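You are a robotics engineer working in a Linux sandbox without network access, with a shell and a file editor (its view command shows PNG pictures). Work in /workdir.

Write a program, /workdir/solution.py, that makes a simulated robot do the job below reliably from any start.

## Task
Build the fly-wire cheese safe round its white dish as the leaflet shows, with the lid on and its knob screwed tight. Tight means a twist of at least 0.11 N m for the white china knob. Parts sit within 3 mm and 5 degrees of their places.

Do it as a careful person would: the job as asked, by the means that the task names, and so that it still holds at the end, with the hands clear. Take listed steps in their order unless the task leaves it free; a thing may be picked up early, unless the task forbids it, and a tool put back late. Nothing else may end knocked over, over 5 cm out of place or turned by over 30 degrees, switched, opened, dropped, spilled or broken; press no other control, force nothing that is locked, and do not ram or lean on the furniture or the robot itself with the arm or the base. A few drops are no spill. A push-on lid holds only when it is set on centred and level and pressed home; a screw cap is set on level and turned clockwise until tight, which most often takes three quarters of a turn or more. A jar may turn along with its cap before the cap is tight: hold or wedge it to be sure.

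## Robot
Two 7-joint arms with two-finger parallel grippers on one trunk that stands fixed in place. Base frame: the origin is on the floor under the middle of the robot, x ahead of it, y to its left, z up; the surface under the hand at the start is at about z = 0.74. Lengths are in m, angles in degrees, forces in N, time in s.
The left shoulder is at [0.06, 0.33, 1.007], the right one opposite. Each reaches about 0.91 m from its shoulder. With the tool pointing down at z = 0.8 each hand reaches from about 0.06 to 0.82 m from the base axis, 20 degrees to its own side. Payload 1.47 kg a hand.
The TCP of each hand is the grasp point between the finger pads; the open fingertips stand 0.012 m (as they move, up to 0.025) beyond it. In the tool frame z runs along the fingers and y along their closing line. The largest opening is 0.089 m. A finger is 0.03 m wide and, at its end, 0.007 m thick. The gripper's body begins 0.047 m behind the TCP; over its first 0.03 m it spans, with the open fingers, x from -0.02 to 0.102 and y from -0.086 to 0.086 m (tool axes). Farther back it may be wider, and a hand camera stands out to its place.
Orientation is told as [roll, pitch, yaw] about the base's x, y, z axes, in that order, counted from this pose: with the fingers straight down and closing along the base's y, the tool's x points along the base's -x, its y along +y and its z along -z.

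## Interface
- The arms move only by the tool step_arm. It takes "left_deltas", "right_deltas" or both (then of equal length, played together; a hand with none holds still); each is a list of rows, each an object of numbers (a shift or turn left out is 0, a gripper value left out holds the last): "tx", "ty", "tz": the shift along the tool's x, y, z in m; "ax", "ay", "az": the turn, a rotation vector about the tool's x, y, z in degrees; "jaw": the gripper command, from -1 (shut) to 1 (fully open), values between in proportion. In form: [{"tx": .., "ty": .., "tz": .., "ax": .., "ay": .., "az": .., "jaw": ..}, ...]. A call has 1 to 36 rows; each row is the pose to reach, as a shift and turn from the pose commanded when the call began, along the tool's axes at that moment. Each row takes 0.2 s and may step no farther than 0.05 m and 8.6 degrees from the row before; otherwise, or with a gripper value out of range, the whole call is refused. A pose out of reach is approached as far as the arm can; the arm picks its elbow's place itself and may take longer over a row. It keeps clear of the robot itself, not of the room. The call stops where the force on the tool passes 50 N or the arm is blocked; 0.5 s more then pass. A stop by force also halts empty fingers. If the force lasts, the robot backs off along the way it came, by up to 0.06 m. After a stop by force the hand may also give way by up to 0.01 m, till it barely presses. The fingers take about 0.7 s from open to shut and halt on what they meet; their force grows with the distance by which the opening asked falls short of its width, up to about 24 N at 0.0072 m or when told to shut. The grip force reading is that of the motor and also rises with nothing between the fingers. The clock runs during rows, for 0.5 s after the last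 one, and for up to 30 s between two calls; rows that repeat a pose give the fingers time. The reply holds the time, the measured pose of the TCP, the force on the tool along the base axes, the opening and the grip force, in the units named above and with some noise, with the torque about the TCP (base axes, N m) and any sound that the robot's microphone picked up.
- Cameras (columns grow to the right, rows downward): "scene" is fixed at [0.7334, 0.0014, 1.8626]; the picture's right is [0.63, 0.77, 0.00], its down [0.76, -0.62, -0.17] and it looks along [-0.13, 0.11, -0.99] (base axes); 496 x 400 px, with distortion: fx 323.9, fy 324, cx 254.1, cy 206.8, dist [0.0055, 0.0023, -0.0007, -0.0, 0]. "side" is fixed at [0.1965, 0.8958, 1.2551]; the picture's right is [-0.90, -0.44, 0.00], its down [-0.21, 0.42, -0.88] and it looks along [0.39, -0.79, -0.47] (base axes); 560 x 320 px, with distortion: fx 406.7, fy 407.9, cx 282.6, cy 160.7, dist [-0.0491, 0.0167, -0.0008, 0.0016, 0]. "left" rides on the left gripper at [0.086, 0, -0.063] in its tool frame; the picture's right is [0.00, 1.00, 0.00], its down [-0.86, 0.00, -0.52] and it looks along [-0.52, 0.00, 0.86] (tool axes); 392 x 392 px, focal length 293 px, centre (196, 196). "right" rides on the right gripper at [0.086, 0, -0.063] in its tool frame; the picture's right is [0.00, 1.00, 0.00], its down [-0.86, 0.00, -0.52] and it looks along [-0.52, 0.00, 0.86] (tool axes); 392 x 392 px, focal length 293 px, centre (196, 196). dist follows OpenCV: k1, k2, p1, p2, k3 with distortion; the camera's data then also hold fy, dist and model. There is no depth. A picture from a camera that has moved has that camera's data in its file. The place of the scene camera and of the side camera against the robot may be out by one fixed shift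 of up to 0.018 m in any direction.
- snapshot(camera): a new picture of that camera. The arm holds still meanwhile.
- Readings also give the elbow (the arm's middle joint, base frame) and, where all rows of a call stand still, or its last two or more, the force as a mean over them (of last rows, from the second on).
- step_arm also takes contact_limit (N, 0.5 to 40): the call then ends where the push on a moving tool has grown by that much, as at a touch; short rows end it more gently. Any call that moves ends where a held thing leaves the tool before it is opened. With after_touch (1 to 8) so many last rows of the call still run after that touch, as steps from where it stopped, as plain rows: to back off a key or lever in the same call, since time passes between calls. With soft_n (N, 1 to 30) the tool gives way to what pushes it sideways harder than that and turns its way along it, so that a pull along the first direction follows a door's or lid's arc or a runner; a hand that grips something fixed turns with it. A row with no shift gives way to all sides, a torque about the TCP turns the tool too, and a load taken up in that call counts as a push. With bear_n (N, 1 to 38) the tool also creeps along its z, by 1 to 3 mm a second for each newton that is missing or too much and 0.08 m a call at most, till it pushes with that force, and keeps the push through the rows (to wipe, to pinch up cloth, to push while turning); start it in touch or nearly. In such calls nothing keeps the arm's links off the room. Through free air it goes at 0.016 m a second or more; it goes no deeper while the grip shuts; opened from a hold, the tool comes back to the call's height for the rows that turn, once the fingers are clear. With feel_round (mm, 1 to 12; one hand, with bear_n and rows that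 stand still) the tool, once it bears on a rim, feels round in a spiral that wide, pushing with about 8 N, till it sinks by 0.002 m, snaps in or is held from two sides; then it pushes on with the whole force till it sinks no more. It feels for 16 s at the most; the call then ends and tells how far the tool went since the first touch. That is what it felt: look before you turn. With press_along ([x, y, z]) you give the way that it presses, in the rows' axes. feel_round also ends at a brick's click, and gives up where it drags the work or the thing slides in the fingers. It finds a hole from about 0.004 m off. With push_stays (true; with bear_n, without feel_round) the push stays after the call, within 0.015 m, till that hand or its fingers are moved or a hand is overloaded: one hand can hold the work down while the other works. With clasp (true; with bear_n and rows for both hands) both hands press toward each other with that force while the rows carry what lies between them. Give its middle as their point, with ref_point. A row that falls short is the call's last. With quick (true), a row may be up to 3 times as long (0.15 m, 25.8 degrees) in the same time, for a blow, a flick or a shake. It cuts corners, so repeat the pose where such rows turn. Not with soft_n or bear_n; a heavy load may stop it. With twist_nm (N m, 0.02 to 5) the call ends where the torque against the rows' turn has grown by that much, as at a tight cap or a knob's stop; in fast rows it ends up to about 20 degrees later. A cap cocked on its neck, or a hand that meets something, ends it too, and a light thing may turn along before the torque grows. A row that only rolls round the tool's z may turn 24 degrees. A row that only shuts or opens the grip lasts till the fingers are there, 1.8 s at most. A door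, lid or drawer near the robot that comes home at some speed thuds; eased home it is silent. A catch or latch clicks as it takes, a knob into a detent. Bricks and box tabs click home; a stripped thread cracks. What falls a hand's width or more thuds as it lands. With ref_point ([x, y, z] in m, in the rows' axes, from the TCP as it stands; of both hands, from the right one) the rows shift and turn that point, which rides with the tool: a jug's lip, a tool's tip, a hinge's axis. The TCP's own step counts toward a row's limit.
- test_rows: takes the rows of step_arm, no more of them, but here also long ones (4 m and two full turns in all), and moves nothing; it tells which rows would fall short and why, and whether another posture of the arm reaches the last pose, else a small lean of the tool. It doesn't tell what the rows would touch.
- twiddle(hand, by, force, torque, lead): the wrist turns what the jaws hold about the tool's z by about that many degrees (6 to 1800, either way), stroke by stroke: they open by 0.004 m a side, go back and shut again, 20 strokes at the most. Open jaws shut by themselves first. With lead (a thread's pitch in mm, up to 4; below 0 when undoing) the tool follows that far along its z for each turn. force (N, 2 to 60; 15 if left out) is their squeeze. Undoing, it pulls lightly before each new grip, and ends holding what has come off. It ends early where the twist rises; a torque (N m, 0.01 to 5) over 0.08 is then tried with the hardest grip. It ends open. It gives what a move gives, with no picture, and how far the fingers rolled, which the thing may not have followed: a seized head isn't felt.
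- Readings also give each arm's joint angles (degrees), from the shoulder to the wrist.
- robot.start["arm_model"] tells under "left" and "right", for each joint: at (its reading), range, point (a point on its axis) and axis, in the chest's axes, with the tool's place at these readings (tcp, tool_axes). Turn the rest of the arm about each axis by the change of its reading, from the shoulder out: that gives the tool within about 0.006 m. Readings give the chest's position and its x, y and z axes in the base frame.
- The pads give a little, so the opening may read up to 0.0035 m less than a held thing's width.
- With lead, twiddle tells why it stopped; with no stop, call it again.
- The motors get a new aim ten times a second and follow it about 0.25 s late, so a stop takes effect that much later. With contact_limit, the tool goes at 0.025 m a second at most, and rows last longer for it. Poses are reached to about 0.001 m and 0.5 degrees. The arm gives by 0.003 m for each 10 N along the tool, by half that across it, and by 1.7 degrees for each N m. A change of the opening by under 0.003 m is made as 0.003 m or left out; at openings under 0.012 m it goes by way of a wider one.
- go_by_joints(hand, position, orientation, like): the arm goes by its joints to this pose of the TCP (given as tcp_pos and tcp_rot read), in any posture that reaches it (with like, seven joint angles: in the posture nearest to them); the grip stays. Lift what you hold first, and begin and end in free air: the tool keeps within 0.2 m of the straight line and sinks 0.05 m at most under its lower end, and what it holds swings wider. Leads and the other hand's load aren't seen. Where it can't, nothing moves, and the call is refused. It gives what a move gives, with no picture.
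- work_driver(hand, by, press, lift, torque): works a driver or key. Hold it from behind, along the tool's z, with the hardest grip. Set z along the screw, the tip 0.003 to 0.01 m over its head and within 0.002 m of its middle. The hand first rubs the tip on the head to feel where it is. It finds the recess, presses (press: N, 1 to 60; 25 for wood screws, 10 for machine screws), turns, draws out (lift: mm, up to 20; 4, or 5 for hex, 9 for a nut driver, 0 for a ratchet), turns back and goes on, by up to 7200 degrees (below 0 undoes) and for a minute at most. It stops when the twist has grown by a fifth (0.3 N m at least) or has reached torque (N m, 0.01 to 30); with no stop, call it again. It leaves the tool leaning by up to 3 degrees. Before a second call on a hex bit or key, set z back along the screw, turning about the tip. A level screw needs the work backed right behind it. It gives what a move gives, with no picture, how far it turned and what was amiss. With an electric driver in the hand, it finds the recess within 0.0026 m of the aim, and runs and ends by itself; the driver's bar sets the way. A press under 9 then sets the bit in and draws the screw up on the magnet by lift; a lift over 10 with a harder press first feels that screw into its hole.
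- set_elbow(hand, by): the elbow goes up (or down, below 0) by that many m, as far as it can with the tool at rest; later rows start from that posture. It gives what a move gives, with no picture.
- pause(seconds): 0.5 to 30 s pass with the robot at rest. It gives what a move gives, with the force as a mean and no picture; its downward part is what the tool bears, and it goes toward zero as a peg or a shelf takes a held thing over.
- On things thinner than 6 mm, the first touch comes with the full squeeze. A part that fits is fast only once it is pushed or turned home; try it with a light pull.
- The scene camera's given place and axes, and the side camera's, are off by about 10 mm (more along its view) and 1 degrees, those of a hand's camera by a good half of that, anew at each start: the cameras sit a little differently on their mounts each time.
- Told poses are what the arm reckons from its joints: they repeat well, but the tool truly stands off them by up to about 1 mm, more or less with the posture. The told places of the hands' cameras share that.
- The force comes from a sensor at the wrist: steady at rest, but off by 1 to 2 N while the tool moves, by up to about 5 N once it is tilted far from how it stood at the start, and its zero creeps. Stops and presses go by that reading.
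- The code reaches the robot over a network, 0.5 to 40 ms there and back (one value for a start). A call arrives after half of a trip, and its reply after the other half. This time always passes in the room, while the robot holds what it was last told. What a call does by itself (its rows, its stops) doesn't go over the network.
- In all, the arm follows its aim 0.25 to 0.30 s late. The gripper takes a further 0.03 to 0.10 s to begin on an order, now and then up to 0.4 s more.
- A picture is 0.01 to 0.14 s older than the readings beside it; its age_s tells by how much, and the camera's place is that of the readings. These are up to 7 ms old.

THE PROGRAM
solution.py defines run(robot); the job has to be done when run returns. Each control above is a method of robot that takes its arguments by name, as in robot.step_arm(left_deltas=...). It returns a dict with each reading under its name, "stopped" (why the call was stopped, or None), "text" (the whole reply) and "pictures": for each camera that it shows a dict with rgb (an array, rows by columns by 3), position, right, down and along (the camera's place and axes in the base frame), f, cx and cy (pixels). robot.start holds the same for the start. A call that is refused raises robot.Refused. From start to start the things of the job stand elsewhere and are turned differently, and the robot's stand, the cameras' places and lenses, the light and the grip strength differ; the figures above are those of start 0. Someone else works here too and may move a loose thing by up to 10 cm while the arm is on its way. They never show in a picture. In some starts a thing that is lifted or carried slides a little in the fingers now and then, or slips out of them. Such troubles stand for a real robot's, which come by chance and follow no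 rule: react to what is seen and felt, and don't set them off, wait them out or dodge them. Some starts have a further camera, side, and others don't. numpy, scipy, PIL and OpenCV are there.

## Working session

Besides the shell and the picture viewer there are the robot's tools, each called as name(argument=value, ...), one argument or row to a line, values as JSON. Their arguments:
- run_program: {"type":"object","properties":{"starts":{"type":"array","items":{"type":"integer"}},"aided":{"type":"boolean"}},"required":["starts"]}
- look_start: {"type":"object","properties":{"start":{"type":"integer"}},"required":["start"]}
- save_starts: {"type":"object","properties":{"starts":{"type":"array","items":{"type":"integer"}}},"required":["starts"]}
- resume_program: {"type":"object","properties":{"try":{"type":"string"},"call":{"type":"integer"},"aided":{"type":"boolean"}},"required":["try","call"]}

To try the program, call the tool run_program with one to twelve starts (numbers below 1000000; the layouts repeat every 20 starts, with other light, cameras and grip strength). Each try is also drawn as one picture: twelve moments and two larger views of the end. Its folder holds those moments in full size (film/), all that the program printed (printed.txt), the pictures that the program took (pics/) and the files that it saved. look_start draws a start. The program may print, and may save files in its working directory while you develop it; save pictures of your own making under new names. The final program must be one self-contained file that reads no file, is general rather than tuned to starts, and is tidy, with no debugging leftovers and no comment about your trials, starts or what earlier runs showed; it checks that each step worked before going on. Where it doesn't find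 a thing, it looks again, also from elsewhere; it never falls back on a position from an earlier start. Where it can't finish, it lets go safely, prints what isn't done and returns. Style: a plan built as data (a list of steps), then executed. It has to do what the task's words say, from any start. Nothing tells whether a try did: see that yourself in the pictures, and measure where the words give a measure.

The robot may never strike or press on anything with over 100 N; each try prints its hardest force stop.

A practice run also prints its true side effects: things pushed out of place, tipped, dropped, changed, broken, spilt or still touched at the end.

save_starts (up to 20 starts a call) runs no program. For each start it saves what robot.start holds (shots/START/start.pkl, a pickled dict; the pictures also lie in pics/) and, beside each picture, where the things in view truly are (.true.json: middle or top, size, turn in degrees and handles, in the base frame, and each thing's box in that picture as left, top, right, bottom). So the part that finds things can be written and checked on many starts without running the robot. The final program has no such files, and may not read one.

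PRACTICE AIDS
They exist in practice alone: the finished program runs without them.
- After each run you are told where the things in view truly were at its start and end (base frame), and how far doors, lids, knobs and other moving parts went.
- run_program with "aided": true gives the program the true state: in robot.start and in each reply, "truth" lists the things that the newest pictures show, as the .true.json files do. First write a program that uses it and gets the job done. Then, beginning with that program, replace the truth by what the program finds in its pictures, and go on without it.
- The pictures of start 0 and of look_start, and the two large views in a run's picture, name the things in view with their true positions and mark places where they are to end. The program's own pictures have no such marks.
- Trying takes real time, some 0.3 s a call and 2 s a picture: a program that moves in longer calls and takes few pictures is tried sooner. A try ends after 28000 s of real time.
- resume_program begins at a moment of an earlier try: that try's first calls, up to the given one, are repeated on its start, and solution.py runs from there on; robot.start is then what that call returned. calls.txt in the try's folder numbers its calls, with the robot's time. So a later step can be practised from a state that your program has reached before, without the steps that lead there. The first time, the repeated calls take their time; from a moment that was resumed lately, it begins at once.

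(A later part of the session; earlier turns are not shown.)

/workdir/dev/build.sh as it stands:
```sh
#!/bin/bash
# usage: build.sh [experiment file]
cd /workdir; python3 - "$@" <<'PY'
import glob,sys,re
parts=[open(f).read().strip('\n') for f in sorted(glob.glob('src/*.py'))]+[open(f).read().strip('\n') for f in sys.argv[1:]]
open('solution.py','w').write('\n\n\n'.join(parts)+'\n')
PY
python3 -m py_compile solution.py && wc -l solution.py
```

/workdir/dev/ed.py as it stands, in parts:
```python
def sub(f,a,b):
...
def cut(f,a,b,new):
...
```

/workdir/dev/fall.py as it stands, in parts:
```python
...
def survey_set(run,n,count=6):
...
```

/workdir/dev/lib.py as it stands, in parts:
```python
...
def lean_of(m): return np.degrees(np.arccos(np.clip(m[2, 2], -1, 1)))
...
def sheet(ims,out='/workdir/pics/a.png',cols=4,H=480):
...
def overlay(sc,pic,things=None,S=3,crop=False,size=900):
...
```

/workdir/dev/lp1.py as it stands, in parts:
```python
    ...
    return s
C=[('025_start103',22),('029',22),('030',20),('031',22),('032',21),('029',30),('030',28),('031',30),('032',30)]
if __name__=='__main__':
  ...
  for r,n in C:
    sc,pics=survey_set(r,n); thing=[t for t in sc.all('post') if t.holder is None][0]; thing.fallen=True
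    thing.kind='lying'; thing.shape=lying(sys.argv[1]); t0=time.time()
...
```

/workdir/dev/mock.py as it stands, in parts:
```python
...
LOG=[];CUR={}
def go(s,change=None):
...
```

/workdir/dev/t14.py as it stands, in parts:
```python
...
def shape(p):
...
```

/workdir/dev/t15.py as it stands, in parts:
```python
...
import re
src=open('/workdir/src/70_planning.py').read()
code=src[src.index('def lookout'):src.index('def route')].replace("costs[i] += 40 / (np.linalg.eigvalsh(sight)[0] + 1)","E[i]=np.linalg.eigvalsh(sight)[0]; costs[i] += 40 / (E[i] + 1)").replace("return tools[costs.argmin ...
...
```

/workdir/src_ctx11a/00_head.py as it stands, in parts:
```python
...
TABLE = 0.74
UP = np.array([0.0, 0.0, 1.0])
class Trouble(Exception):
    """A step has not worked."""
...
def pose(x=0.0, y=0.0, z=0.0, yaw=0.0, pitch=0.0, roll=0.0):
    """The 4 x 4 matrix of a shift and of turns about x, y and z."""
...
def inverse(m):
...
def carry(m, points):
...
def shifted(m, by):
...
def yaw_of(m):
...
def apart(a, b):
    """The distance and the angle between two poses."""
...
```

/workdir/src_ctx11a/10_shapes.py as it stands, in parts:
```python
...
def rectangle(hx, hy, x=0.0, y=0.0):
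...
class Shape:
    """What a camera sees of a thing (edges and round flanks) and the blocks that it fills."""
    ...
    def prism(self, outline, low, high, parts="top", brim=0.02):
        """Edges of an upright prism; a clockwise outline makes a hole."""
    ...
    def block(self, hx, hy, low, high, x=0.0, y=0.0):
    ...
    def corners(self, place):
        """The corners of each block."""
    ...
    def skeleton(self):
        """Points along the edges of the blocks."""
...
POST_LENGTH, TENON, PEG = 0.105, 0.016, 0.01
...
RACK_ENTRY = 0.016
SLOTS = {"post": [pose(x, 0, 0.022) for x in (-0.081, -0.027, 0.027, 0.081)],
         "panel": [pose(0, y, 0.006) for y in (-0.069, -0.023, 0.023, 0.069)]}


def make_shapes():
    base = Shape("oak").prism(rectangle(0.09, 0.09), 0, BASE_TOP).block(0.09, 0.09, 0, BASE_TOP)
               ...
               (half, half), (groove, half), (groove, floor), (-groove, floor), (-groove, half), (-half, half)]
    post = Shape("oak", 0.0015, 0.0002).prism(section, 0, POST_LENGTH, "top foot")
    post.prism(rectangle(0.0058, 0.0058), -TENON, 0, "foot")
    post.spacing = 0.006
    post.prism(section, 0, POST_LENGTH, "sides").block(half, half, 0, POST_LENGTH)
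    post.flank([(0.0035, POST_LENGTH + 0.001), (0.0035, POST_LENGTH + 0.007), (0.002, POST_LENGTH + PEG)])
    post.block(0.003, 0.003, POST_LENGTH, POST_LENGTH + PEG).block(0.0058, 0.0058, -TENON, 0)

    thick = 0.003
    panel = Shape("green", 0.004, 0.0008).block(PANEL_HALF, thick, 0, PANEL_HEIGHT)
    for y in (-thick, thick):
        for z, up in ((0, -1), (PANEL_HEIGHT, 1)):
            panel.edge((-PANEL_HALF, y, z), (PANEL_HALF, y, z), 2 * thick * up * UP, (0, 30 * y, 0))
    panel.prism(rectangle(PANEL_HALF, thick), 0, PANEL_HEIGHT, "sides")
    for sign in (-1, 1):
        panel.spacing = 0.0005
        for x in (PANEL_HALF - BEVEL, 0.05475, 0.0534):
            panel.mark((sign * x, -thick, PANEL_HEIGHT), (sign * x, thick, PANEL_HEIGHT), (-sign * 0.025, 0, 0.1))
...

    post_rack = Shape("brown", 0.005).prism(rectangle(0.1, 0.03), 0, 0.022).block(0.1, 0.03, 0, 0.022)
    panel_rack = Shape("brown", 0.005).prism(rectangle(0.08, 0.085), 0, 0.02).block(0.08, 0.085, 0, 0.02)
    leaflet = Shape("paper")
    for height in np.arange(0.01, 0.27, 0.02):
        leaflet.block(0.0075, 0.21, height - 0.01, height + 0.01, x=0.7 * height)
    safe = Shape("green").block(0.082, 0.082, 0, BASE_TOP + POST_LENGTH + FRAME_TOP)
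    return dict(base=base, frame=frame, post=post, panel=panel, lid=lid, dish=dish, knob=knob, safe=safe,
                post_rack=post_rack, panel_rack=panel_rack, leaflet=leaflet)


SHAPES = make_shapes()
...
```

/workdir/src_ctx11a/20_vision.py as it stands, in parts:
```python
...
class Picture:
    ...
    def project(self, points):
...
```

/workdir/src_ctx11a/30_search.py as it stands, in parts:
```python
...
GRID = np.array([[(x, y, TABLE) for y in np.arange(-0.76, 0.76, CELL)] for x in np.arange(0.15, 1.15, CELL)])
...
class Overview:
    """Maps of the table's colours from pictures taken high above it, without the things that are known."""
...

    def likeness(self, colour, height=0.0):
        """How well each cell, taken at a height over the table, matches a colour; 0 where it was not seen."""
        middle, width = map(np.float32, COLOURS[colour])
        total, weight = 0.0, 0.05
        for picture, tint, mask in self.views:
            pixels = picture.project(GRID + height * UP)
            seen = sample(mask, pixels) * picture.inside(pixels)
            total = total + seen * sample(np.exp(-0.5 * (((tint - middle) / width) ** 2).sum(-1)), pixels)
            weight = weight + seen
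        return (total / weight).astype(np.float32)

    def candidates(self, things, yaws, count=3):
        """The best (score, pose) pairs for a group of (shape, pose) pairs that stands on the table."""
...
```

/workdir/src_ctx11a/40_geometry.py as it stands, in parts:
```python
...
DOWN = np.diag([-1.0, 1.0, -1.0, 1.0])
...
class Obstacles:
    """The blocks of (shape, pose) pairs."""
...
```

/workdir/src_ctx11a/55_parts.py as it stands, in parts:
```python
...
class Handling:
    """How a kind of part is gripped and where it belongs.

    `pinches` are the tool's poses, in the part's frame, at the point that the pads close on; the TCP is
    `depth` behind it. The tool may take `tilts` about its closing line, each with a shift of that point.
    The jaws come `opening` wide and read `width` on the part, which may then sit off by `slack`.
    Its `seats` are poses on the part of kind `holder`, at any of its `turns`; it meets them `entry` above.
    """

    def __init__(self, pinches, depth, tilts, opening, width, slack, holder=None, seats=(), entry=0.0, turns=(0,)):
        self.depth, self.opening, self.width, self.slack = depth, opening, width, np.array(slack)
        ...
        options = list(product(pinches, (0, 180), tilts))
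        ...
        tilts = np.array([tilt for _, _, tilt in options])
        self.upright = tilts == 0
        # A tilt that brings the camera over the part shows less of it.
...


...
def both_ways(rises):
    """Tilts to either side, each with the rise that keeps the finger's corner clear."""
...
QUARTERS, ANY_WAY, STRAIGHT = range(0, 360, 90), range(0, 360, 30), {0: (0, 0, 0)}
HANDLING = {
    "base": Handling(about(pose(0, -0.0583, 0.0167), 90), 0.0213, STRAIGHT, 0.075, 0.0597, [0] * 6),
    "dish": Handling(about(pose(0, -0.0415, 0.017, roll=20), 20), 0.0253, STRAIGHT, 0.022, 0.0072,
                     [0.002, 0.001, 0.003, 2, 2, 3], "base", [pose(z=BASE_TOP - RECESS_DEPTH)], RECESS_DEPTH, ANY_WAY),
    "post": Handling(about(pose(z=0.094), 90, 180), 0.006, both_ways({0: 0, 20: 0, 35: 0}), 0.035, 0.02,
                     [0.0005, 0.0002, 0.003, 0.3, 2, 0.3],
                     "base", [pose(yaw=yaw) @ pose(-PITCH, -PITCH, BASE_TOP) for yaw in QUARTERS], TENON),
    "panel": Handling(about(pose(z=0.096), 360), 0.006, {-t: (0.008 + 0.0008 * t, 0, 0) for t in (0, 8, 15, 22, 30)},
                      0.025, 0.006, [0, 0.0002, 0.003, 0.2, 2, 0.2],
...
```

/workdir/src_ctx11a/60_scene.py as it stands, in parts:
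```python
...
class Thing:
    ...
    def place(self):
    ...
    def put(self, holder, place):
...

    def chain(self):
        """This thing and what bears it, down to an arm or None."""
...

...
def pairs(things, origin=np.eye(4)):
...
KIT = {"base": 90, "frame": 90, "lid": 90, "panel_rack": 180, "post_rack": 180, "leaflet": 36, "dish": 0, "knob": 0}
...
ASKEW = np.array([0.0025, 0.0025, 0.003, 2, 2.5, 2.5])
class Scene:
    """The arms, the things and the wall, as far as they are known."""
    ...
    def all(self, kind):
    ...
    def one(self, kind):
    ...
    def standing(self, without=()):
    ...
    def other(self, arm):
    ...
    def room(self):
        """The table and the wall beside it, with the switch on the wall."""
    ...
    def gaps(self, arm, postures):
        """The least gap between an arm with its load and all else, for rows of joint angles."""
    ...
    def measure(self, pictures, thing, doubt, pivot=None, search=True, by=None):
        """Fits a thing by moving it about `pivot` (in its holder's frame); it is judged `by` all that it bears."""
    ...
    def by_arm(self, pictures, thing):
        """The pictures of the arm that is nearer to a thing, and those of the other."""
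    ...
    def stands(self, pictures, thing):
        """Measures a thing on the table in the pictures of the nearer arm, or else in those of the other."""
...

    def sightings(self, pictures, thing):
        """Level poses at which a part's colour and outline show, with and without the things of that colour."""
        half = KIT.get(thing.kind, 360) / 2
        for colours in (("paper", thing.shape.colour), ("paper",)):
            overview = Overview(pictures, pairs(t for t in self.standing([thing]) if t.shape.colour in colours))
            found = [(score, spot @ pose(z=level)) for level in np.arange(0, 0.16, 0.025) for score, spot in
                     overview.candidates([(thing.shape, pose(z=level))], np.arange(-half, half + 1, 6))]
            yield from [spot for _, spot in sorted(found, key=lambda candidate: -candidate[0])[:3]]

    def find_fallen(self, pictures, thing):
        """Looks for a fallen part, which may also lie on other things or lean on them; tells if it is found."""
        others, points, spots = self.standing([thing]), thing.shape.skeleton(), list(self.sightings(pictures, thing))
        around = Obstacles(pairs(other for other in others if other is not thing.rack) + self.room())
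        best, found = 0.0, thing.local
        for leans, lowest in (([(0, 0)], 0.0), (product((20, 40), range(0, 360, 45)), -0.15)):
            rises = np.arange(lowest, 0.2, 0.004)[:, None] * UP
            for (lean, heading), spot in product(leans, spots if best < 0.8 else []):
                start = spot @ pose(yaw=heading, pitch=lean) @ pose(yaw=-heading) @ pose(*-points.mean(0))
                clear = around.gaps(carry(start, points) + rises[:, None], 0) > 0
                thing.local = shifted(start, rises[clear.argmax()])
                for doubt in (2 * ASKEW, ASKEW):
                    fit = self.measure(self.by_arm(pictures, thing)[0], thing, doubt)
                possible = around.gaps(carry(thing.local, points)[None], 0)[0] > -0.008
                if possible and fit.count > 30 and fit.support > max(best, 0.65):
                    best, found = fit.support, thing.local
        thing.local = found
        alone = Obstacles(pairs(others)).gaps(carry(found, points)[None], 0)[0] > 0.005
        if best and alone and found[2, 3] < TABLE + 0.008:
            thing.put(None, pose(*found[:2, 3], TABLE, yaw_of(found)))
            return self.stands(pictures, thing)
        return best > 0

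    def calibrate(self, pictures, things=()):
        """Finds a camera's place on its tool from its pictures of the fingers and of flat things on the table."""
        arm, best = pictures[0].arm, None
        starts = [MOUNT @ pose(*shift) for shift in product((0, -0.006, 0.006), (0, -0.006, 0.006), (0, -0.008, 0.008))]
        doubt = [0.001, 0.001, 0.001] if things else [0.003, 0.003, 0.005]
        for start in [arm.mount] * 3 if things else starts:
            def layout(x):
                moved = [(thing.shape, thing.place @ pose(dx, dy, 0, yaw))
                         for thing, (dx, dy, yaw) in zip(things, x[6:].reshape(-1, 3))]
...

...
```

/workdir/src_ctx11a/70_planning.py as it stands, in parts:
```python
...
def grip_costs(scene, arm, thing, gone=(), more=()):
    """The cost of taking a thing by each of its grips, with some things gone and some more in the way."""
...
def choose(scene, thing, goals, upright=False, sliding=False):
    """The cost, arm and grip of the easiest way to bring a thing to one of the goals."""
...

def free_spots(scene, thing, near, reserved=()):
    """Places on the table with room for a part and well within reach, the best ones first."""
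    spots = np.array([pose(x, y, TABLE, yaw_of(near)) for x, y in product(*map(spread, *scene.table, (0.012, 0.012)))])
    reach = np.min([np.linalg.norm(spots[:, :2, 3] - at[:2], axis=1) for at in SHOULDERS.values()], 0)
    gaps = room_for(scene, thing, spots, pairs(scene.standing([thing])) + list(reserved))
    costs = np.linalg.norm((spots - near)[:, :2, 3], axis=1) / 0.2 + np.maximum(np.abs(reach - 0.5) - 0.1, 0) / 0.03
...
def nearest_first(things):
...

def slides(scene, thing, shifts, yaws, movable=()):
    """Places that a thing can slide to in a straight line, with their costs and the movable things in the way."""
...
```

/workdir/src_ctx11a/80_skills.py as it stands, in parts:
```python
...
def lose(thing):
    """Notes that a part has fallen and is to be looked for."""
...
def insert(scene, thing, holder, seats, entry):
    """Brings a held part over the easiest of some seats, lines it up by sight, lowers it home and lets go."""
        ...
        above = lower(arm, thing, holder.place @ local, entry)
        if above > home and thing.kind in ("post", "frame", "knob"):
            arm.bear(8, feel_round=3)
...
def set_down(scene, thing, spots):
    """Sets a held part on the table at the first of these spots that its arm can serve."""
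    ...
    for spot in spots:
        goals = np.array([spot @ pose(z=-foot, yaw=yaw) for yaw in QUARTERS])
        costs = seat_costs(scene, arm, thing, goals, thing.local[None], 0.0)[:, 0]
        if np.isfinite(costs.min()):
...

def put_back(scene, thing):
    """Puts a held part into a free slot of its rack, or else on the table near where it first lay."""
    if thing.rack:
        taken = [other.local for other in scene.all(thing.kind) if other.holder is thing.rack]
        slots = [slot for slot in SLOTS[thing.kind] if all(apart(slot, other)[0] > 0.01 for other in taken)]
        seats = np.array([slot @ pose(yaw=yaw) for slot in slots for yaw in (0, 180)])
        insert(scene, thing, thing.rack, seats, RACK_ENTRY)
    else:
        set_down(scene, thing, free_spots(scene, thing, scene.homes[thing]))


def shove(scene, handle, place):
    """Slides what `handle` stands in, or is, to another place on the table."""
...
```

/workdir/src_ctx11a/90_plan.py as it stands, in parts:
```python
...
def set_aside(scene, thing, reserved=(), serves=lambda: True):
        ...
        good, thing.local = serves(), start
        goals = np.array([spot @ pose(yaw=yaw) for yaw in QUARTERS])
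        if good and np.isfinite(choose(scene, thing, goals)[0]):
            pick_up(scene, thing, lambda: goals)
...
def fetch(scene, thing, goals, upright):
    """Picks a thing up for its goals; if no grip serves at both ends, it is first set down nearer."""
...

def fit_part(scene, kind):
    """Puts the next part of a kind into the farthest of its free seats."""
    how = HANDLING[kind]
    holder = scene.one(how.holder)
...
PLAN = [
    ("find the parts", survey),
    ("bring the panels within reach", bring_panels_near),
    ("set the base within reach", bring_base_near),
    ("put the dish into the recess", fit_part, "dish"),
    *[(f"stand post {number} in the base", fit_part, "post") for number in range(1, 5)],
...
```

View /workdir/pics/a.png

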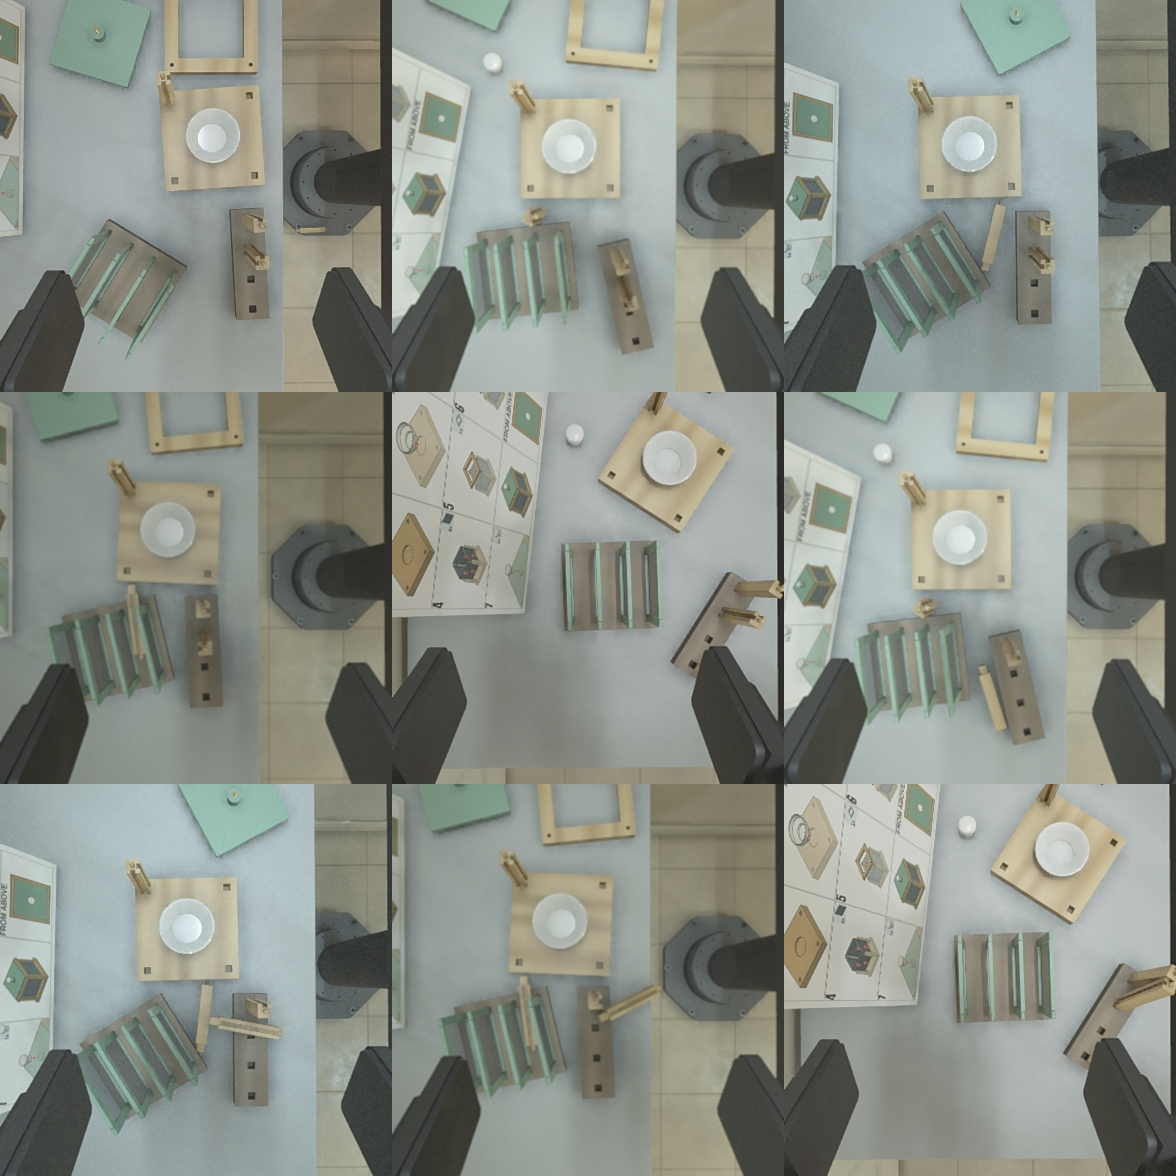

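```bash
cd /workdir; python3 - <<'E'
import sys; sys.path.insert(0,'dev')
from ed import *
sub('src/30_search.py','''    def likeness(self''','''    def leave_out_floor(self):
        rim = GRID[self.table].min(0) + np.ptp(GRID[self.table], axis=0) * [(0, 0, 0), (1, 0, 0), (1, 1, 0), (0, 1, 0)]
        for picture, _, mask in self.views:
            mask *= cv2.fillConvexPoly(np.zeros_like(mask), picture.project(rim).astype(np.int32), 1)

    def likeness(self''')
sub('src/60_scene.py','''            found = [(score, spot @ pose(z=level))''','''            overview.leave_out_floor()
            found = [(score, spot @ pose(z=level))''')
sub('dev/lp1.py',"C=[('025_start103',22),('029',22),('030',20),('031',22),('032',21),","C=[('029',22),('030',20),('031',22),('029',39),('030',37),")
sub('dev/lp1.py',"if t.holder is None][0]","if t.holder is None][-1]")
E
cd dev; python3 lp1.py "top foot sides"
```

```text
029 22 16 [[486.0, 276.0, 0.0, 108.0], [490.0, 268.0, 25.0, 108.0], [498.0, 220.0, 150.0, 108.0]]
     0.59 307 [ 439. -244.   33.   84.    8.]
     0.57 313 [ 438. -244.   27.   85.    4.]
     0.52 492 [ 501. -346.   30.   -4.   15.]
     0.51 320 [ 437. -247.   30.   87.   11.]
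     0.49 497 [ 513. -349.   13.   -5.    7.]
030 20 16 [[530.0, 116.0, 0.0, -102.0], [530.0, 108.0, 25.0, -102.0], [530.0, 84.0, 50.0, -96.0]]
     0.92 402 [ 530.  117.    1. -104.    2.]
     0.92 398 [ 530.  117.    1. -104.    2.]
     0.91 408 [ 530.  117.    1. -104.    2.]
     0.71 354 [526. 117.   0.  76.  11.]
     0.71 352 [ 480. -403.    5.    5.   11.]
031 22 15 [[658.0, 100.0, 25.0, -84.0], [662.0, 112.0, 0.0, 96.0], [650.0, 112.0, 50.0, 96.0]]
     0.88 321 [658. 109.  19.  98.   2.]
     0.88 321 [658. 109.  19.  98.   2.]
     0.81 394 [661. 103.  27. 100.  17.]
     0.75 300 [655. 105.  35.  94.  15.]
     0.72 290 [658. 109.  20. -84.   1.]
029 39 15 [[526.0, 256.0, 0.0, 108.0], [510.0, 80.0, 0.0, -144.0], [526.0, 252.0, 25.0, 108.0]]
     0.96 390 [525. 257.   1. 108.   1.]
     0.95 356 [525. 257.   1. 108.   1.]
     0.95 383 [525. 257.   1. 108.   1.]
     0.95 356 [525. 257.   1. 108.   1.]
     0.95 383 [525. 257.   1. 108.   1.]
030 37 15 [[466.0, 136.0, 25.0, -12.0], [498.0, 132.0, 25.0, -6.0], [458.0, 136.0, 0.0, 168.0]]
     0.94 346 [467. 135.  22. 169.   2.]
     0.94 346 [467. 135.  22. 169.   3.]
     0.93 367 [466. 134.  22. 169.   3.]
     0.76 328 [464. 135.  23. 165.  13.]
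     0.71 364 [466. 135.  22. -11.   2.]
029 30 16 [[526.0, 256.0, 0.0, 108.0], [526.0, 248.0, 25.0, 108.0], [534.0, 224.0, 0.0, -72.0]]
     0.94 342 [525. 256.  -0. 108.   2.]
     0.94 356 [525. 256.  -0. 108.   1.]
     0.94 342 [525. 256.  -0. 108.   2.]
     0.93 336 [525. 256.  -0. 108.   2.]
     0.93 356 [525. 256.  -0. 108.   2.]
030 28 16 [[542.0, 116.0, 0.0, -96.0], [542.0, 100.0, 25.0, -96.0], [474.0, 136.0, 25.0, 168.0]]
     0.94 430 [542. 114.  -0. -97.   2.]
     0.94 426 [542. 114.  -0. -97.   2.]
     0.93 424 [542. 114.  -0. -97.   2.]
     0.9 349 [466. 135.  23. 169.   3.]
     0.9 349 [466. 135.  23. 169.   3.]
031 30 16 [[662.0, 112.0, 0.0, 96.0], [658.0, 108.0, 25.0, 96.0], [650.0, 112.0, 50.0, 96.0]]
     0.9 321 [658. 109.  19.  98.   2.]
     0.9 321 [658. 109.  19.  98.   2.]
     0.89 320 [658. 110.  20.  98.   4.]
     0.81 270 [651. 108.  20. -83.   3.]
     0.75 295 [655. 105.  35.  94.  17.]
032 30 14 [[286.0, 224.0, 0.0, 144.0], [306.0, 220.0, 25.0, 144.0], [310.0, 204.0, 0.0, -36.0]]
     0.93 302 [296. 222.  16. 151.  14.]
     0.87 263 [289. 227.  15. 146.   3.]
     0.82 288 [306. 216.  14. -24.  28.]
     0.81 275 [294. 222.  11. -29.  14.]
     0.8 278 [289. 233.  29. 140.  17.]
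```

View /workdir/pics/a.png

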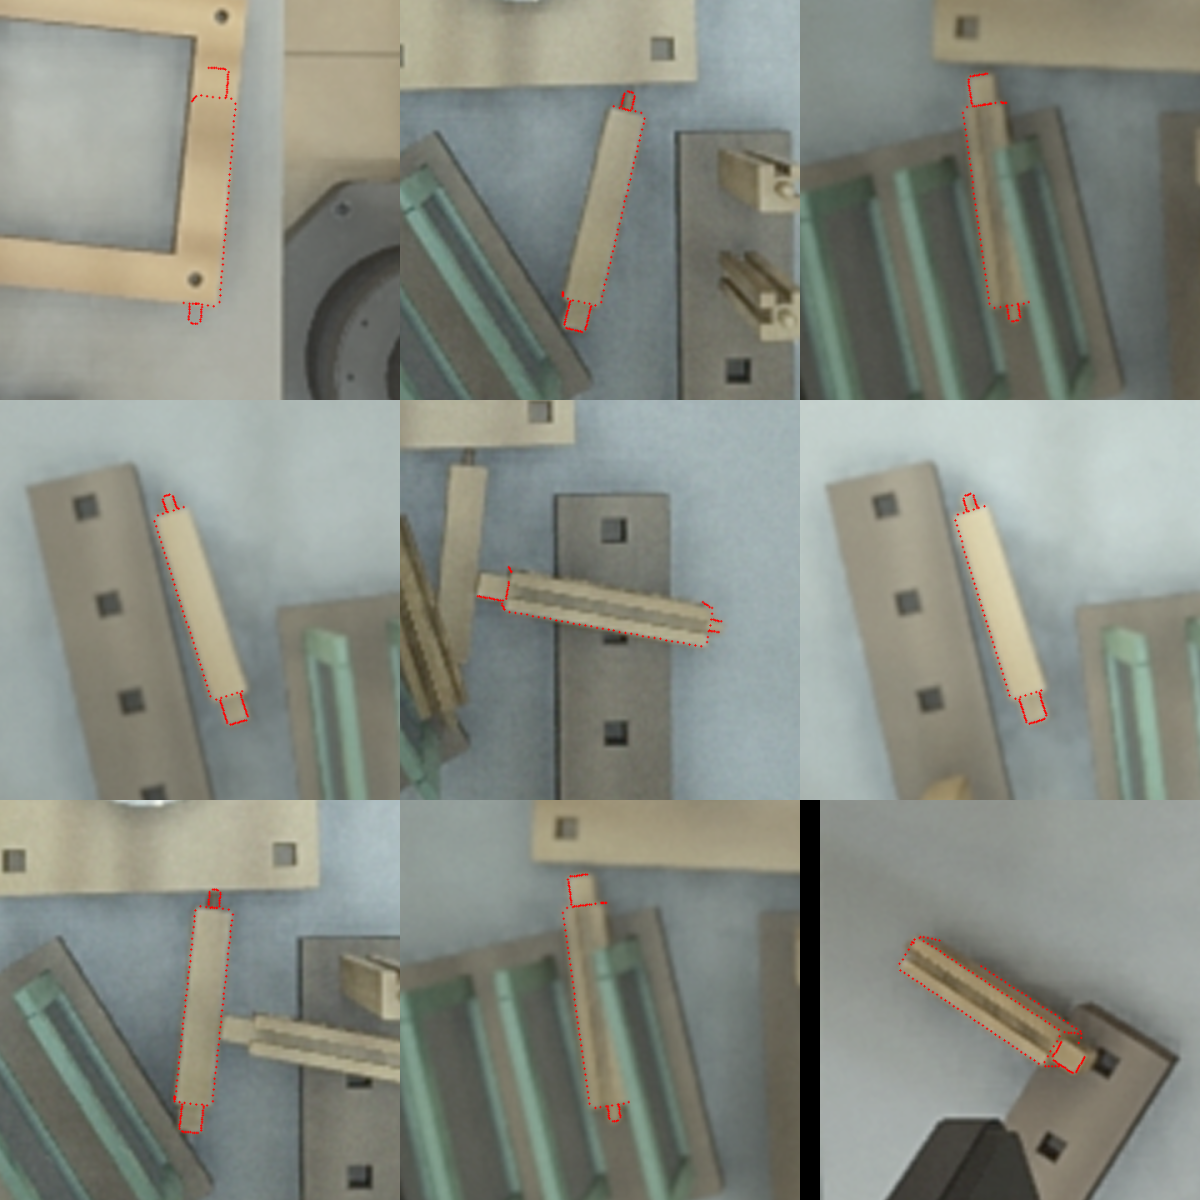

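```bash
cd /workdir; python3 - <<'E'
import sys; sys.path.insert(0,'dev')
from ed import *
sub('src/10_shapes.py','''         "panel": [pose(0, y, 0.006) for y in (-0.069, -0.023, 0.023, 0.069)]}
''','''         "panel": [pose(0, y, 0.006) for y in (-0.069, -0.023, 0.023, 0.069)]}
# A part that has toppled is known by a shape of its own; this is its upright frame within that shape.
TOPPLED = {"post": pose(-POST_LENGTH / 2, 0, 0.01, pitch=90)}
''')
sub('src/10_shapes.py','''    thick = 0.003
''','''    lying_post = Shape("oak", 0.003, 0.0002).prism(rectangle(POST_LENGTH / 2, half), 0, 2 * half, "top foot sides")
    lying_post.block(POST_LENGTH / 2, half, 0, 2 * half).spacing = 0.001
    for sign, length, width, brim in ((-1, TENON, 0.0058, 0.0058), (1, PEG, 0.003, 0)):
        x = sign * (POST_LENGTH + length) / 2
        lying_post.prism(rectangle(length / 2, width, x), half - width, half + brim)
        lying_post.block(length / 2, width, half - width, half + width, x)

    thick = 0.003
''')
sub('src/10_shapes.py','''post_rack=post_rack, panel_rack=panel_rack, leaflet=leaflet)''','''lying_post=lying_post, post_rack=post_rack, panel_rack=panel_rack, leaflet=leaflet)''')
sub('src/55_parts.py','''    "panel": Handling(''','''    "lying_post": Handling([pose(x, 0, 0.01) @ DOWN for x in (-0.04, -0.02, 0, 0.02, 0.04)], 0.018,
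                           both_ways({0: 0, 20: 0.004, 40: 0.007, 55: 0.008}), 0.032, 0.02,
                           [0.003, 0.0002, 0.002, 0.3, 2, 0.5], entry=RACK_ENTRY),
    "panel": Handling(''')
sub('src/60_scene.py','''    def chain(self):''','''    def become(self, kind):
        self.kind, self.shape = kind, SHAPES[kind]

    @property
    def name(self):
        """Its kind when it stands upright."""
        return self.kind.removeprefix("lying_")

    def chain(self):''')
cut('src/60_scene.py','    def sightings(','    def calibrate(','''    def sightings(self, pictures, thing):
        """Level poses at which a part's colour and outline show, with and without the things of that colour."""
        half = KIT.get(thing.kind, 360) / 2
        for colours in (("paper", thing.shape.colour), ("paper",)):
            overview = Overview(pictures, pairs(t for t in self.standing([thing]) if t.shape.colour in colours))
            overview.leave_out_floor()
            found = [(score, spot @ pose(z=level)) for level in np.arange(0, 0.16, 0.025) for score, spot in
                     overview.candidates([(thing.shape, pose(z=level))], np.arange(-half, half + 1, 6))]
            for _, spot in sorted(found, key=lambda candidate: -candidate[0])[:3]:
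                yield from [spot, spot @ pose(yaw=180)] if thing.kind == "lying_post" else [spot]

    def best_match(self, pictures, thing):
        """How well, and at which pose, a fallen part fits best; it may lie on other things or lean on them."""
        others, points, spots = self.standing([thing]), thing.shape.skeleton(), list(self.sightings(pictures, thing))
        around = Obstacles(pairs(other for other in others if other is not thing.rack) + self.room())
        alike = Obstacles(pairs(other for other in others if other.shape.colour == thing.shape.colour))
        best, found = 0.0, thing.local
        for leans, lowest in (([(0, 0)], 0.0), (product((20, 40), range(0, 360, 45)), -0.15)):
            rises = np.arange(lowest, 0.2, 0.004)[:, None] * UP
            for (lean, heading), spot in product(leans, spots if best < 0.8 else []):
                start = spot @ pose(yaw=heading, pitch=lean) @ pose(yaw=-heading) @ pose(*-points.mean(0))
                clear = around.gaps(carry(start, points) + rises[:, None], 0) > 0
                thing.local = shifted(start, rises[clear.argmax()])
                for doubt in (2 * ASKEW, ASKEW):
                    fit = self.measure(self.by_arm(pictures, thing)[0], thing, doubt)
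                placed = carry(thing.local, points)[None]
                possible = around.gaps(placed, 0)[0] > -0.008 and alike.gaps(placed.mean(1)[None], 0)[0] > 0.001
                if possible and fit.count > 30 and fit.support > max(best, 0.65):
                    best, found = fit.support, thing.local
        thing.local = found
        return best, found

    def find_fallen(self, pictures, thing):
        """Looks for a fallen part, toppled or upright; tells if it is found."""
        matches = []
        for kind in ["lying_" + thing.name] * (thing.name in TOPPLED) + [thing.name]:
            if all(support < 0.88 for support, *_ in matches):
                thing.become(kind)
                matches.append((*self.best_match(pictures, thing), kind))
        support, thing.local, kind = max(matches, key=lambda match: match[0])
        thing.become(kind)
        gap = Obstacles(pairs(self.standing([thing]))).gaps(carry(thing.local, thing.shape.skeleton())[None], 0)[0]
        if support and gap > 0.005 and thing.local[2, 3] < TABLE + 0.008:
            thing.put(None, pose(*thing.local[:2, 3], TABLE, yaw_of(thing.local)))
            return self.stands(pictures, thing)
        return support > 0

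''')
cut('src/70_planning.py','def free_spots(','    reach = np.min(','''def free_spots(scene, thing, near, reserved=()):
    """Places on the table with room for a part and well within reach, the best ones first."""
    yaws, step = (range(0, 360, 45), 0.03) if thing.kind == "lying_post" else ([yaw_of(near)], 0.012)
    spots = np.array([pose(x, y, TABLE, yaw) for x, y, yaw in product(*map(spread, *scene.table, (step, step)), yaws)])
''')
sub('src/70_planning.py','''def slides(scene''','''def free_slots(scene, thing):
    """The poses in which a part can be stood in its rack."""
    taken = [other.local for other in scene.things if other.holder is thing.rack]
    slots = [slot for slot in SLOTS[thing.name] if all(apart(slot, other)[0] > 0.01 for other in taken)]
    upright = np.array([slot @ pose(yaw=yaw) for slot in slots for yaw in QUARTERS[::1 + (thing.name == "panel")]])
    return upright if thing.kind == thing.name else upright @ inverse(TOPPLED[thing.name])


def slides(scene''')
sub('src/80_skills.py','''        goals = np.array([spot @ pose(z=-foot, yaw=yaw) for yaw in QUARTERS])
''','''        goals = spot @ pose(z=-foot) @ HANDLING[thing.kind].turns
''')
cut('src/80_skills.py','def put_back(','def shove(','''def put_back(scene, thing):
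    """Puts a held part into a free slot of its rack, or else on the table near where it lay."""
    if thing.kind in SLOTS:
        insert(scene, thing, thing.rack, free_slots(scene, thing), RACK_ENTRY)
    else:
        set_down(scene, thing, free_spots(scene, thing, scene.homes.get(thing, thing.place)))


''')
sub('src/80_skills.py','''thing.kind in ("post", "frame", "knob")''','''thing.name in ("post", "frame", "knob")''')
sub('src/90_plan.py','''        goals = np.array([spot @ pose(yaw=yaw) for yaw in QUARTERS])
''','''        goals = spot @ HANDLING[thing.kind].turns
''')
sub('src/90_plan.py','''def fit_part(scene, kind):
    """Puts the next part of a kind into the farthest of its free seats."""
''','''def stand_up(scene, thing):
    """Stands a toppled part in its rack again."""
    fetch(scene, thing, lambda: thing.rack.place @ free_slots(scene, thing), upright=False)
    insert(scene, thing, thing.rack, free_slots(scene, thing), RACK_ENTRY)
    thing.local = thing.local @ TOPPLED[thing.name]
    thing.become(thing.name)


def fit_part(scene, kind):
    """Puts the next part of a kind into the farthest of its free seats."""
    for thing in scene.all("lying_" + kind):
        stand_up(scene, thing)
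''')
E
cd dev; cat > lp2.py <<'E'
from fall import *
def p6(m): return np.r_[(m[:3, 3]-TABLE*UP) * 1e3, yaw_of(m), lean_of(m)].round(0)
_b=Scene.best_match
def bm(self,p,t):
    t0=time.time(); r=_b(self,p,t); print('    ',t.kind,round(r[0],2),p6(r[1]),round(time.time()-t0),'s'); return r
Scene.best_match=bm
for r,n in [('029',22),('030',20),('032',21),('025_start103',22),('032',30)]:
    sc,pics=survey_set(r,n); thing=[t for t in sc.all('post') if t.holder is None][-1]; thing.fallen=True
    print(r,n,sc.find_fallen(pics,thing),thing.kind,thing.fallen,p6(thing.local))
E
python3 lp2.py
```

```text
     lying_post 0.74 [ 511. -340.   85.   -5.    3.] 59 s
     post 0.83 [ 637.   80.   15. -123.    0.] 7 s
029 22 True post True [ 637.   80.   15. -123.    0.]
     lying_post 0.95 [ 530.  117.    1. -104.    3.] 10 s
030 20 True lying_post True [ 530.  117.    1. -104.    3.]
     lying_post 0.94 [289. 222.   3. 149.  11.] 10 s
032 21 True lying_post True [289. 222.   3. 149.  11.]
     lying_post 0.87 [469. 190.   2. -87.  18.] 57 s
     post 0.0 [469. 190.   2. -87.  18.] 32 s
025_start103 22 True lying_post True [469. 190.   2. -87.  18.]
     lying_post 0.93 [289. 222.   3. 150.  11.] 9 s
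032 30 True lying_post True [289. 222.   3. 150.  11.]
```

```bash
cd /workdir/dev; cat > lp3.py <<'E'
from fall import *
sc,pics=survey_set('025_start103',22); thing=[t for t in sc.all('post') if t.holder is None][-1]; thing.fallen=True
_m=Scene.measure; L=[]
def measure(self,p,t,d,*a,**k):
    f=_m(self,p,t,d,*a,**k); L.append((round(f.support,2),f.count,t.local)); return f
Scene.measure=measure
thing.become('lying_post'); s,m=sc.best_match(pics,thing)
for s_,c,m_ in sorted(L,key=lambda l:-l[0])[:8]: print(s_,c,((m_[:3,3]-TABLE*UP)*1e3).round())
ims=[]
for pic in sc.by_arm(pics,thing)[0]:
    im=overlay(sc,pic,[thing],S=4,size=2000); c=(pic.project(thing.place[:3,3])*4).astype(int); im=np.pad(im,((240,240),(240,240),(0,0)))
    ims.append(im[c[1]:c[1]+480,c[0]:c[0]+480])
sheet(ims,cols=3,H=330)
E
python3 lp3.py
```

```text
0.88 123 [469. 190.   3.]
0.87 125 [469. 190.   2.]
0.86 120 [468. 196.   4.]
0.77 184 [468. 222.   0.]
0.73 311 [485. 208.   5.]
0.72 222 [ 595. -246.   -0.]
0.72 312 [485. 208.   5.]
0.71 279 [483. 202.  -0.]
```

View /workdir/pics/a.png

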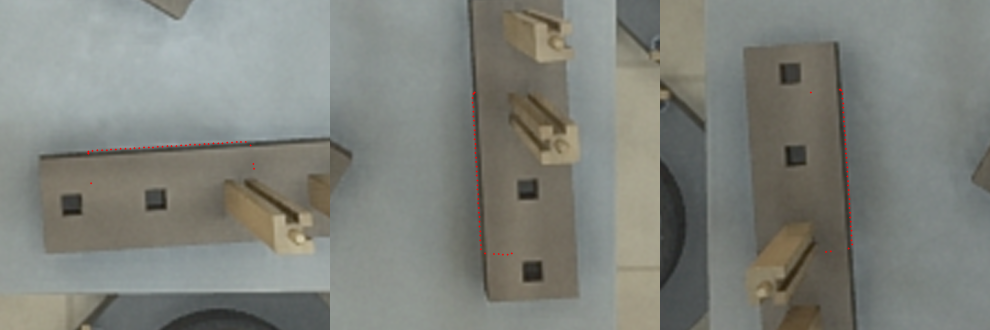

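```bash
cd /workdir; python3 - <<'E'
import sys; sys.path.insert(0,'dev')
from ed import *
sub('src/60_scene.py','''        around = Obstacles(pairs(other for other in others if other is not thing.rack) + self.room())
''','''        slotted = thing.rack if thing.kind in SLOTS else None
        around = Obstacles(pairs(other for other in others if other is not slotted) + self.room())
''')
E
cd dev; cat > mock2.py <<'E'
import mock
from mock import *
import lib
def trial(s,k):
    rng=np.random.default_rng(s*100+k); plan=list(lib.PLAN); nposts=rng.integers(0,4)
    def drop(sc):
        t=nearest_first([p for p in sc.all('post') if p.seat is None])[0]; a,b=t.place[:2,3],sc.one('base').place[:2,3]
        lose(t); t.become('lying_post'); pts=t.shape.skeleton(); ob=Obstacles(pairs(sc.standing([t])))
        while True:
            xy=a+(b-a)*rng.uniform(0,1)+rng.normal(size=2)*0.06; t.local=pose(*xy,TABLE,rng.uniform(-180,180))
            if ob.gaps(carry(t.local,pts)[None],0)[0]>0.002 and (xy>sc.table[0]+.02).all(): break
        LOG.clear(); LOG.append(f"n{nposts} ({xy[0]:.2f},{xy[1]:.2f},{yaw_of(t.local):.0f})")
    mock.PLAN[:]=plan[:4+nposts]+[('drop',drop)]+plan[4+nposts:5+nposts]
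    try: go(s)
    finally: mock.PLAN[:]=plan
lib.find_grooves=lambda *a:None
if __name__=='__main__':
    for s in map(int,sys.argv[2:]): trial(s,int(sys.argv[1]))
E
nproc; for g in "0 1 2 3 4" "5 6 7 8 9" "10 11 12 13 14" "15 16 17 18 19"; do python3 mock2.py 0 $g > /tmp/m_${g// /_}.txt 2>&1 & done; wait; cat /tmp/m_*.txt | cut -c1-200; rm /tmp/m_*
```

```text
2
0 park-5 n3 (0.44,0.18,131) lyR3.5/20 poL0.0 gap 8 n23 28s
1 park-10 n3 (0.44,0.14,141) lyR3.6/20 poL0.0 gap 6 n28 32s
2 park-20 n0 (0.49,0.08,-175) FAIL stand post 1 in the base: no free spot was found for the lying_post gap 15 n4 43s
3 park-20 n0 (0.55,0.08,156) lyL4.0 <gap 1 at 0 [0.44 0.33 0.85]->[0.47 0.25 1.12]> poL2.0/20 gap 1 n17 34s
4 park-30 n3 (0.31,-0.01,-170) lyL3.8 <gap 1 at 0 [0.39 0.25 0.85]->[0.39 0.52 1.23]> poR0.0 gap 1 n25 33s
10 park-20 n0 (0.44,0.08,-101) lyL3.1 poL2.0/20 gap 9 n17 33s
11 park-10 n1 (0.46,0.31,-113) lyL3.2 poL0.0 gap 9 n28 33s
12 park-30 n2 (0.56,0.04,-135) lyL8.0/40 poR0.0 gap 8 n29 35s
13 park-20 n2 (0.67,0.06,123) FAIL stand post 3 in the base: no free spot was found for the lying_post gap 9 n15 59s
14 park-5 n0 (0.62,0.41,163) lyL3.7 poL2.2/20 gap 9 n16 31s
15 park-5 n0 (0.47,0.32,-147) lyL3.4 poL2.0/20 gap 8 n19 32s
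16 park-20 n1 (0.46,0.06,55) lyL2.8 lyL3.0 poL0.9 gap 9 n26 35s
17 park-30 n0 (0.51,0.03,-169) FAIL stand post 1 in the base: no free spot was found for the lying_post gap 15 n6 41s
18 park-10 n3 (0.68,0.08,-21) lyL4.1 poL0.0 gap 9 n30 39s
19 park-5 n3 (0.36,0.13,-102) FAIL stand post 4 in the base: no free spot was found for the lying_post gap 9 n16 57s
5 park-20 n2 (0.45,0.10,-140) lyL4.4/20 poL0.0 gap 5 n25 36s
6 park-20 n1 (0.42,0.20,89) FAIL stand post 2 in the base: no free spot was found for the lying_post gap 9 n9 56s
7 park-20 n0 (0.51,0.23,10) FAIL stand post 1 in the base: no free spot was found for the lying_post gap 15 n6 42s
8 park-30 n0 (0.42,0.13,-124) lyL12.8/55 poR0.0 gap 9 n15 22s
9 park-30 n2 (0.42,0.09,100) FAIL stand post 3 in the base: no free spot was found for the lying_post gap 9 n18 46s
```

```bash
cd /workdir/dev; cat > mock3.py <<'E'
from mock2 import *
ims=[]
def top(sc,t):
    im=np.full((400,400,3),255,np.uint8); c=t.place[:2,3]
    for o in sorted(sc.standing(),key=lambda o:o.shape.corners(o.place)[...,2].max()):
        for cs in o.shape.corners(o.place):
            p=((cs[:,:2]-c)[:,::-1]*-1*800+200).astype(np.int32); g=int(230-1200*(cs[:,2].max()-TABLE))
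            cv2.fillConvexPoly(im,cv2.convexHull(p),(0,0,255) if o is t else (g,g,g))
    return im
def stand_up(sc,t):
    costs=[grip_costs(sc,a,t) for a in sc.arms]; how=HANDLING[t.kind]
    LOG.append(f"grips {[int(np.isfinite(c).sum()) for c in costs]}")
    spots=free_spots(sc,t,t.local); st=t.local; n=0
    for sp in spots[:40]:
        t.local=sp; n+=np.isfinite(choose(sc,t,t.rack.place@free_slots(sc,t))[0])
    t.local=st; LOG.append(f"serving {n}/{len(spots[:40])}"); ims.append(top(sc,t)); raise Trouble('x')
lib.stand_up=stand_up
for s in map(int,sys.argv[2:]): trial(s,int(sys.argv[1]))
sheet(ims,cols=3,H=330)
E
python3 mock3.py 0 2 13 17 19 6 7 9
```

```text
2 park-20 n0 (0.49,0.08,-175) grips [0, 0] serving 40/40 FAIL stand post 1 in the base: x gap 15 n4 12s
13 park-20 n2 (0.67,0.06,123) grips [0, 0] serving 40/40 FAIL stand post 3 in the base: x gap 9 n15 17s
17 park-30 n0 (0.51,0.03,-169) grips [0, 0] serving 40/40 FAIL stand post 1 in the base: x gap 15 n6 10s
19 park-5 n3 (0.36,0.13,-102) grips [0, 0] serving 40/40 FAIL stand post 4 in the base: x gap 9 n16 19s
6 park-20 n1 (0.42,0.20,89) grips [0, 0] serving 40/40 FAIL stand post 2 in the base: x gap 9 n9 12s
7 park-20 n0 (0.51,0.23,10) grips [0, 1] serving 40/40 FAIL stand post 1 in the base: x gap 15 n6 10s
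9 park-30 n2 (0.42,0.09,100) grips [0, 0] serving 40/40 FAIL stand post 3 in the base: x gap 9 n18 15s
```

View /workdir/pics/a.png

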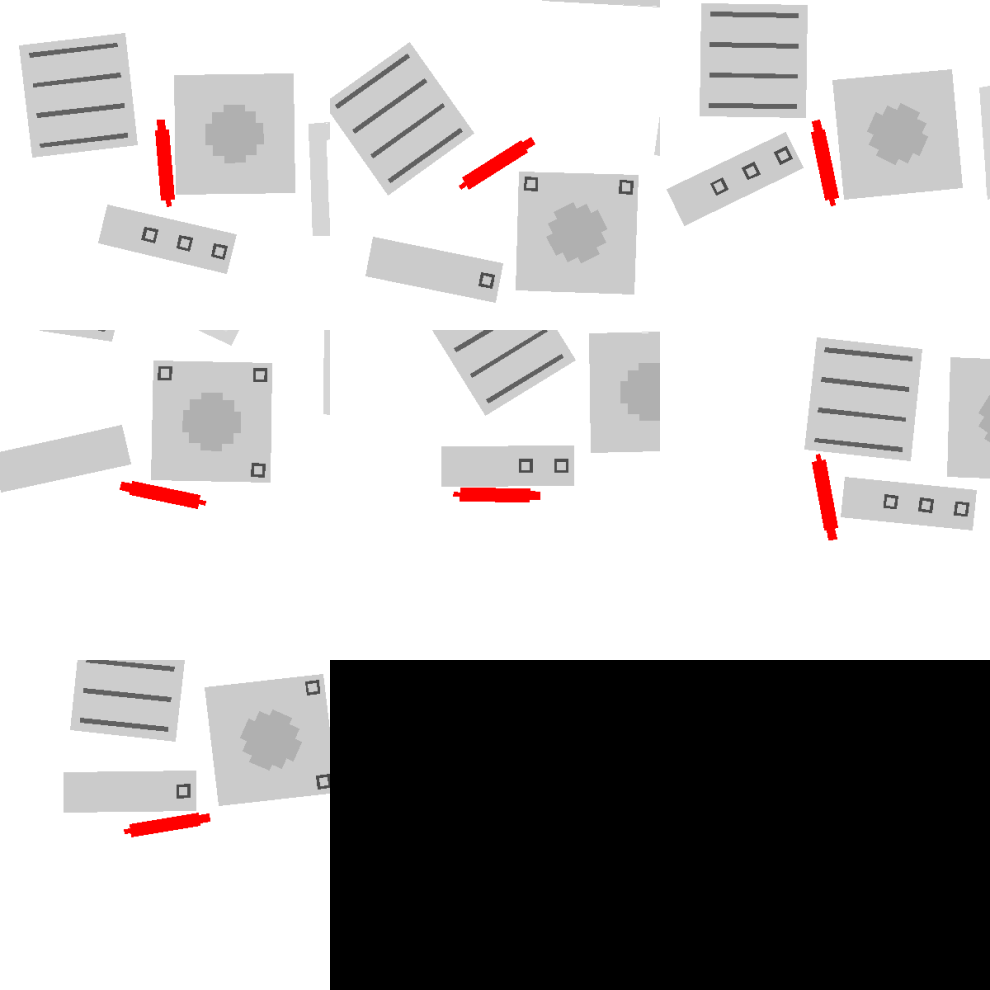

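```bash
cd /workdir; python3 - <<'E'
import sys; sys.path.insert(0,'dev')
from ed import *
sub('src/55_parts.py','''both_ways({0: 0, 20: 0.004, 40: 0.007, 55: 0.008}), 0.032, 0.02,
                           [0.003, 0.0002, 0.002, 0.3, 2, 0.5], entry=RACK_ENTRY),''','''both_ways({0: 0, 22: 0.004, 45: 0.0075, 58: 0.008}), 0.032, 0.02,
                           [0.003, 0.0002, 0.002, 0.3, 2, 0.5], entry=RACK_ENTRY, upright=(45, 58)),''')
sub('src/55_parts.py','''holder=None, seats=(), entry=0.0, turns=(0,)):''','''holder=None, seats=(), entry=0.0, turns=(0,),
                 upright=(0,)):''')
sub('src/55_parts.py','''self.upright = tilts == 0''','''self.upright = np.isin(tilts, upright)''')
sub('src/55_parts.py','''each with a shift of that point.
''','''each with a shift of that point;
    those listed as `upright` hold it nearest to upright when the part stands.
''')
sub('src/90_plan.py','free_slots(scene, thing), upright=False)','free_slots(scene, thing), upright=True)')
E
grep -n "snapshot" runs/051_start128/calls.txt | sed -n 18,26p; sed -n 125,150p runs/051_start128/calls.txt | tr '\n' ';'
```

```text
94:94 142.7 s snapshot
101:101 151.0 s snapshot
106:106 156.5 s snapshot
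110:110 163.2 s snapshot
116:116 171.2 s snapshot
121:121 178.0 s snapshot
124:124 181.6 s snapshot
127:127 187.0 s snapshot
132:132 194.5 s snapshot
125 185.9 s go_by_joints;126 186.9 s pause;127 187.0 s snapshot;128 189.1 s step_arm;129 192.0 s go_by_joints;130 193.5 s go_by_joints;131 194.5 s pause;132 194.5 s snapshot;133 197.0 s go_by_joints;134 198.0 s pause;135 198.1 s snapshot;136 202.4 s go_by_joints;137 203.4 s pause;138 203.4 s snapshot;139 234.4 s step_arm;140 237.3 s go_by_joints;141 239.1 s go_by_joints;142 240.1 s pause;143 240.1 s snapshot;144 242.7 s go_by_joints;145 243.7 s pause;146 243.8 s snapshot;147 248.2 s go_by_joints;148 249.2 s pause;149 249.3 s snapshot;150 250.2 s step_arm;
```

```bash
cd /workdir; dev/build.sh dev/dbg.py
```

```text
1814 solution.py
```

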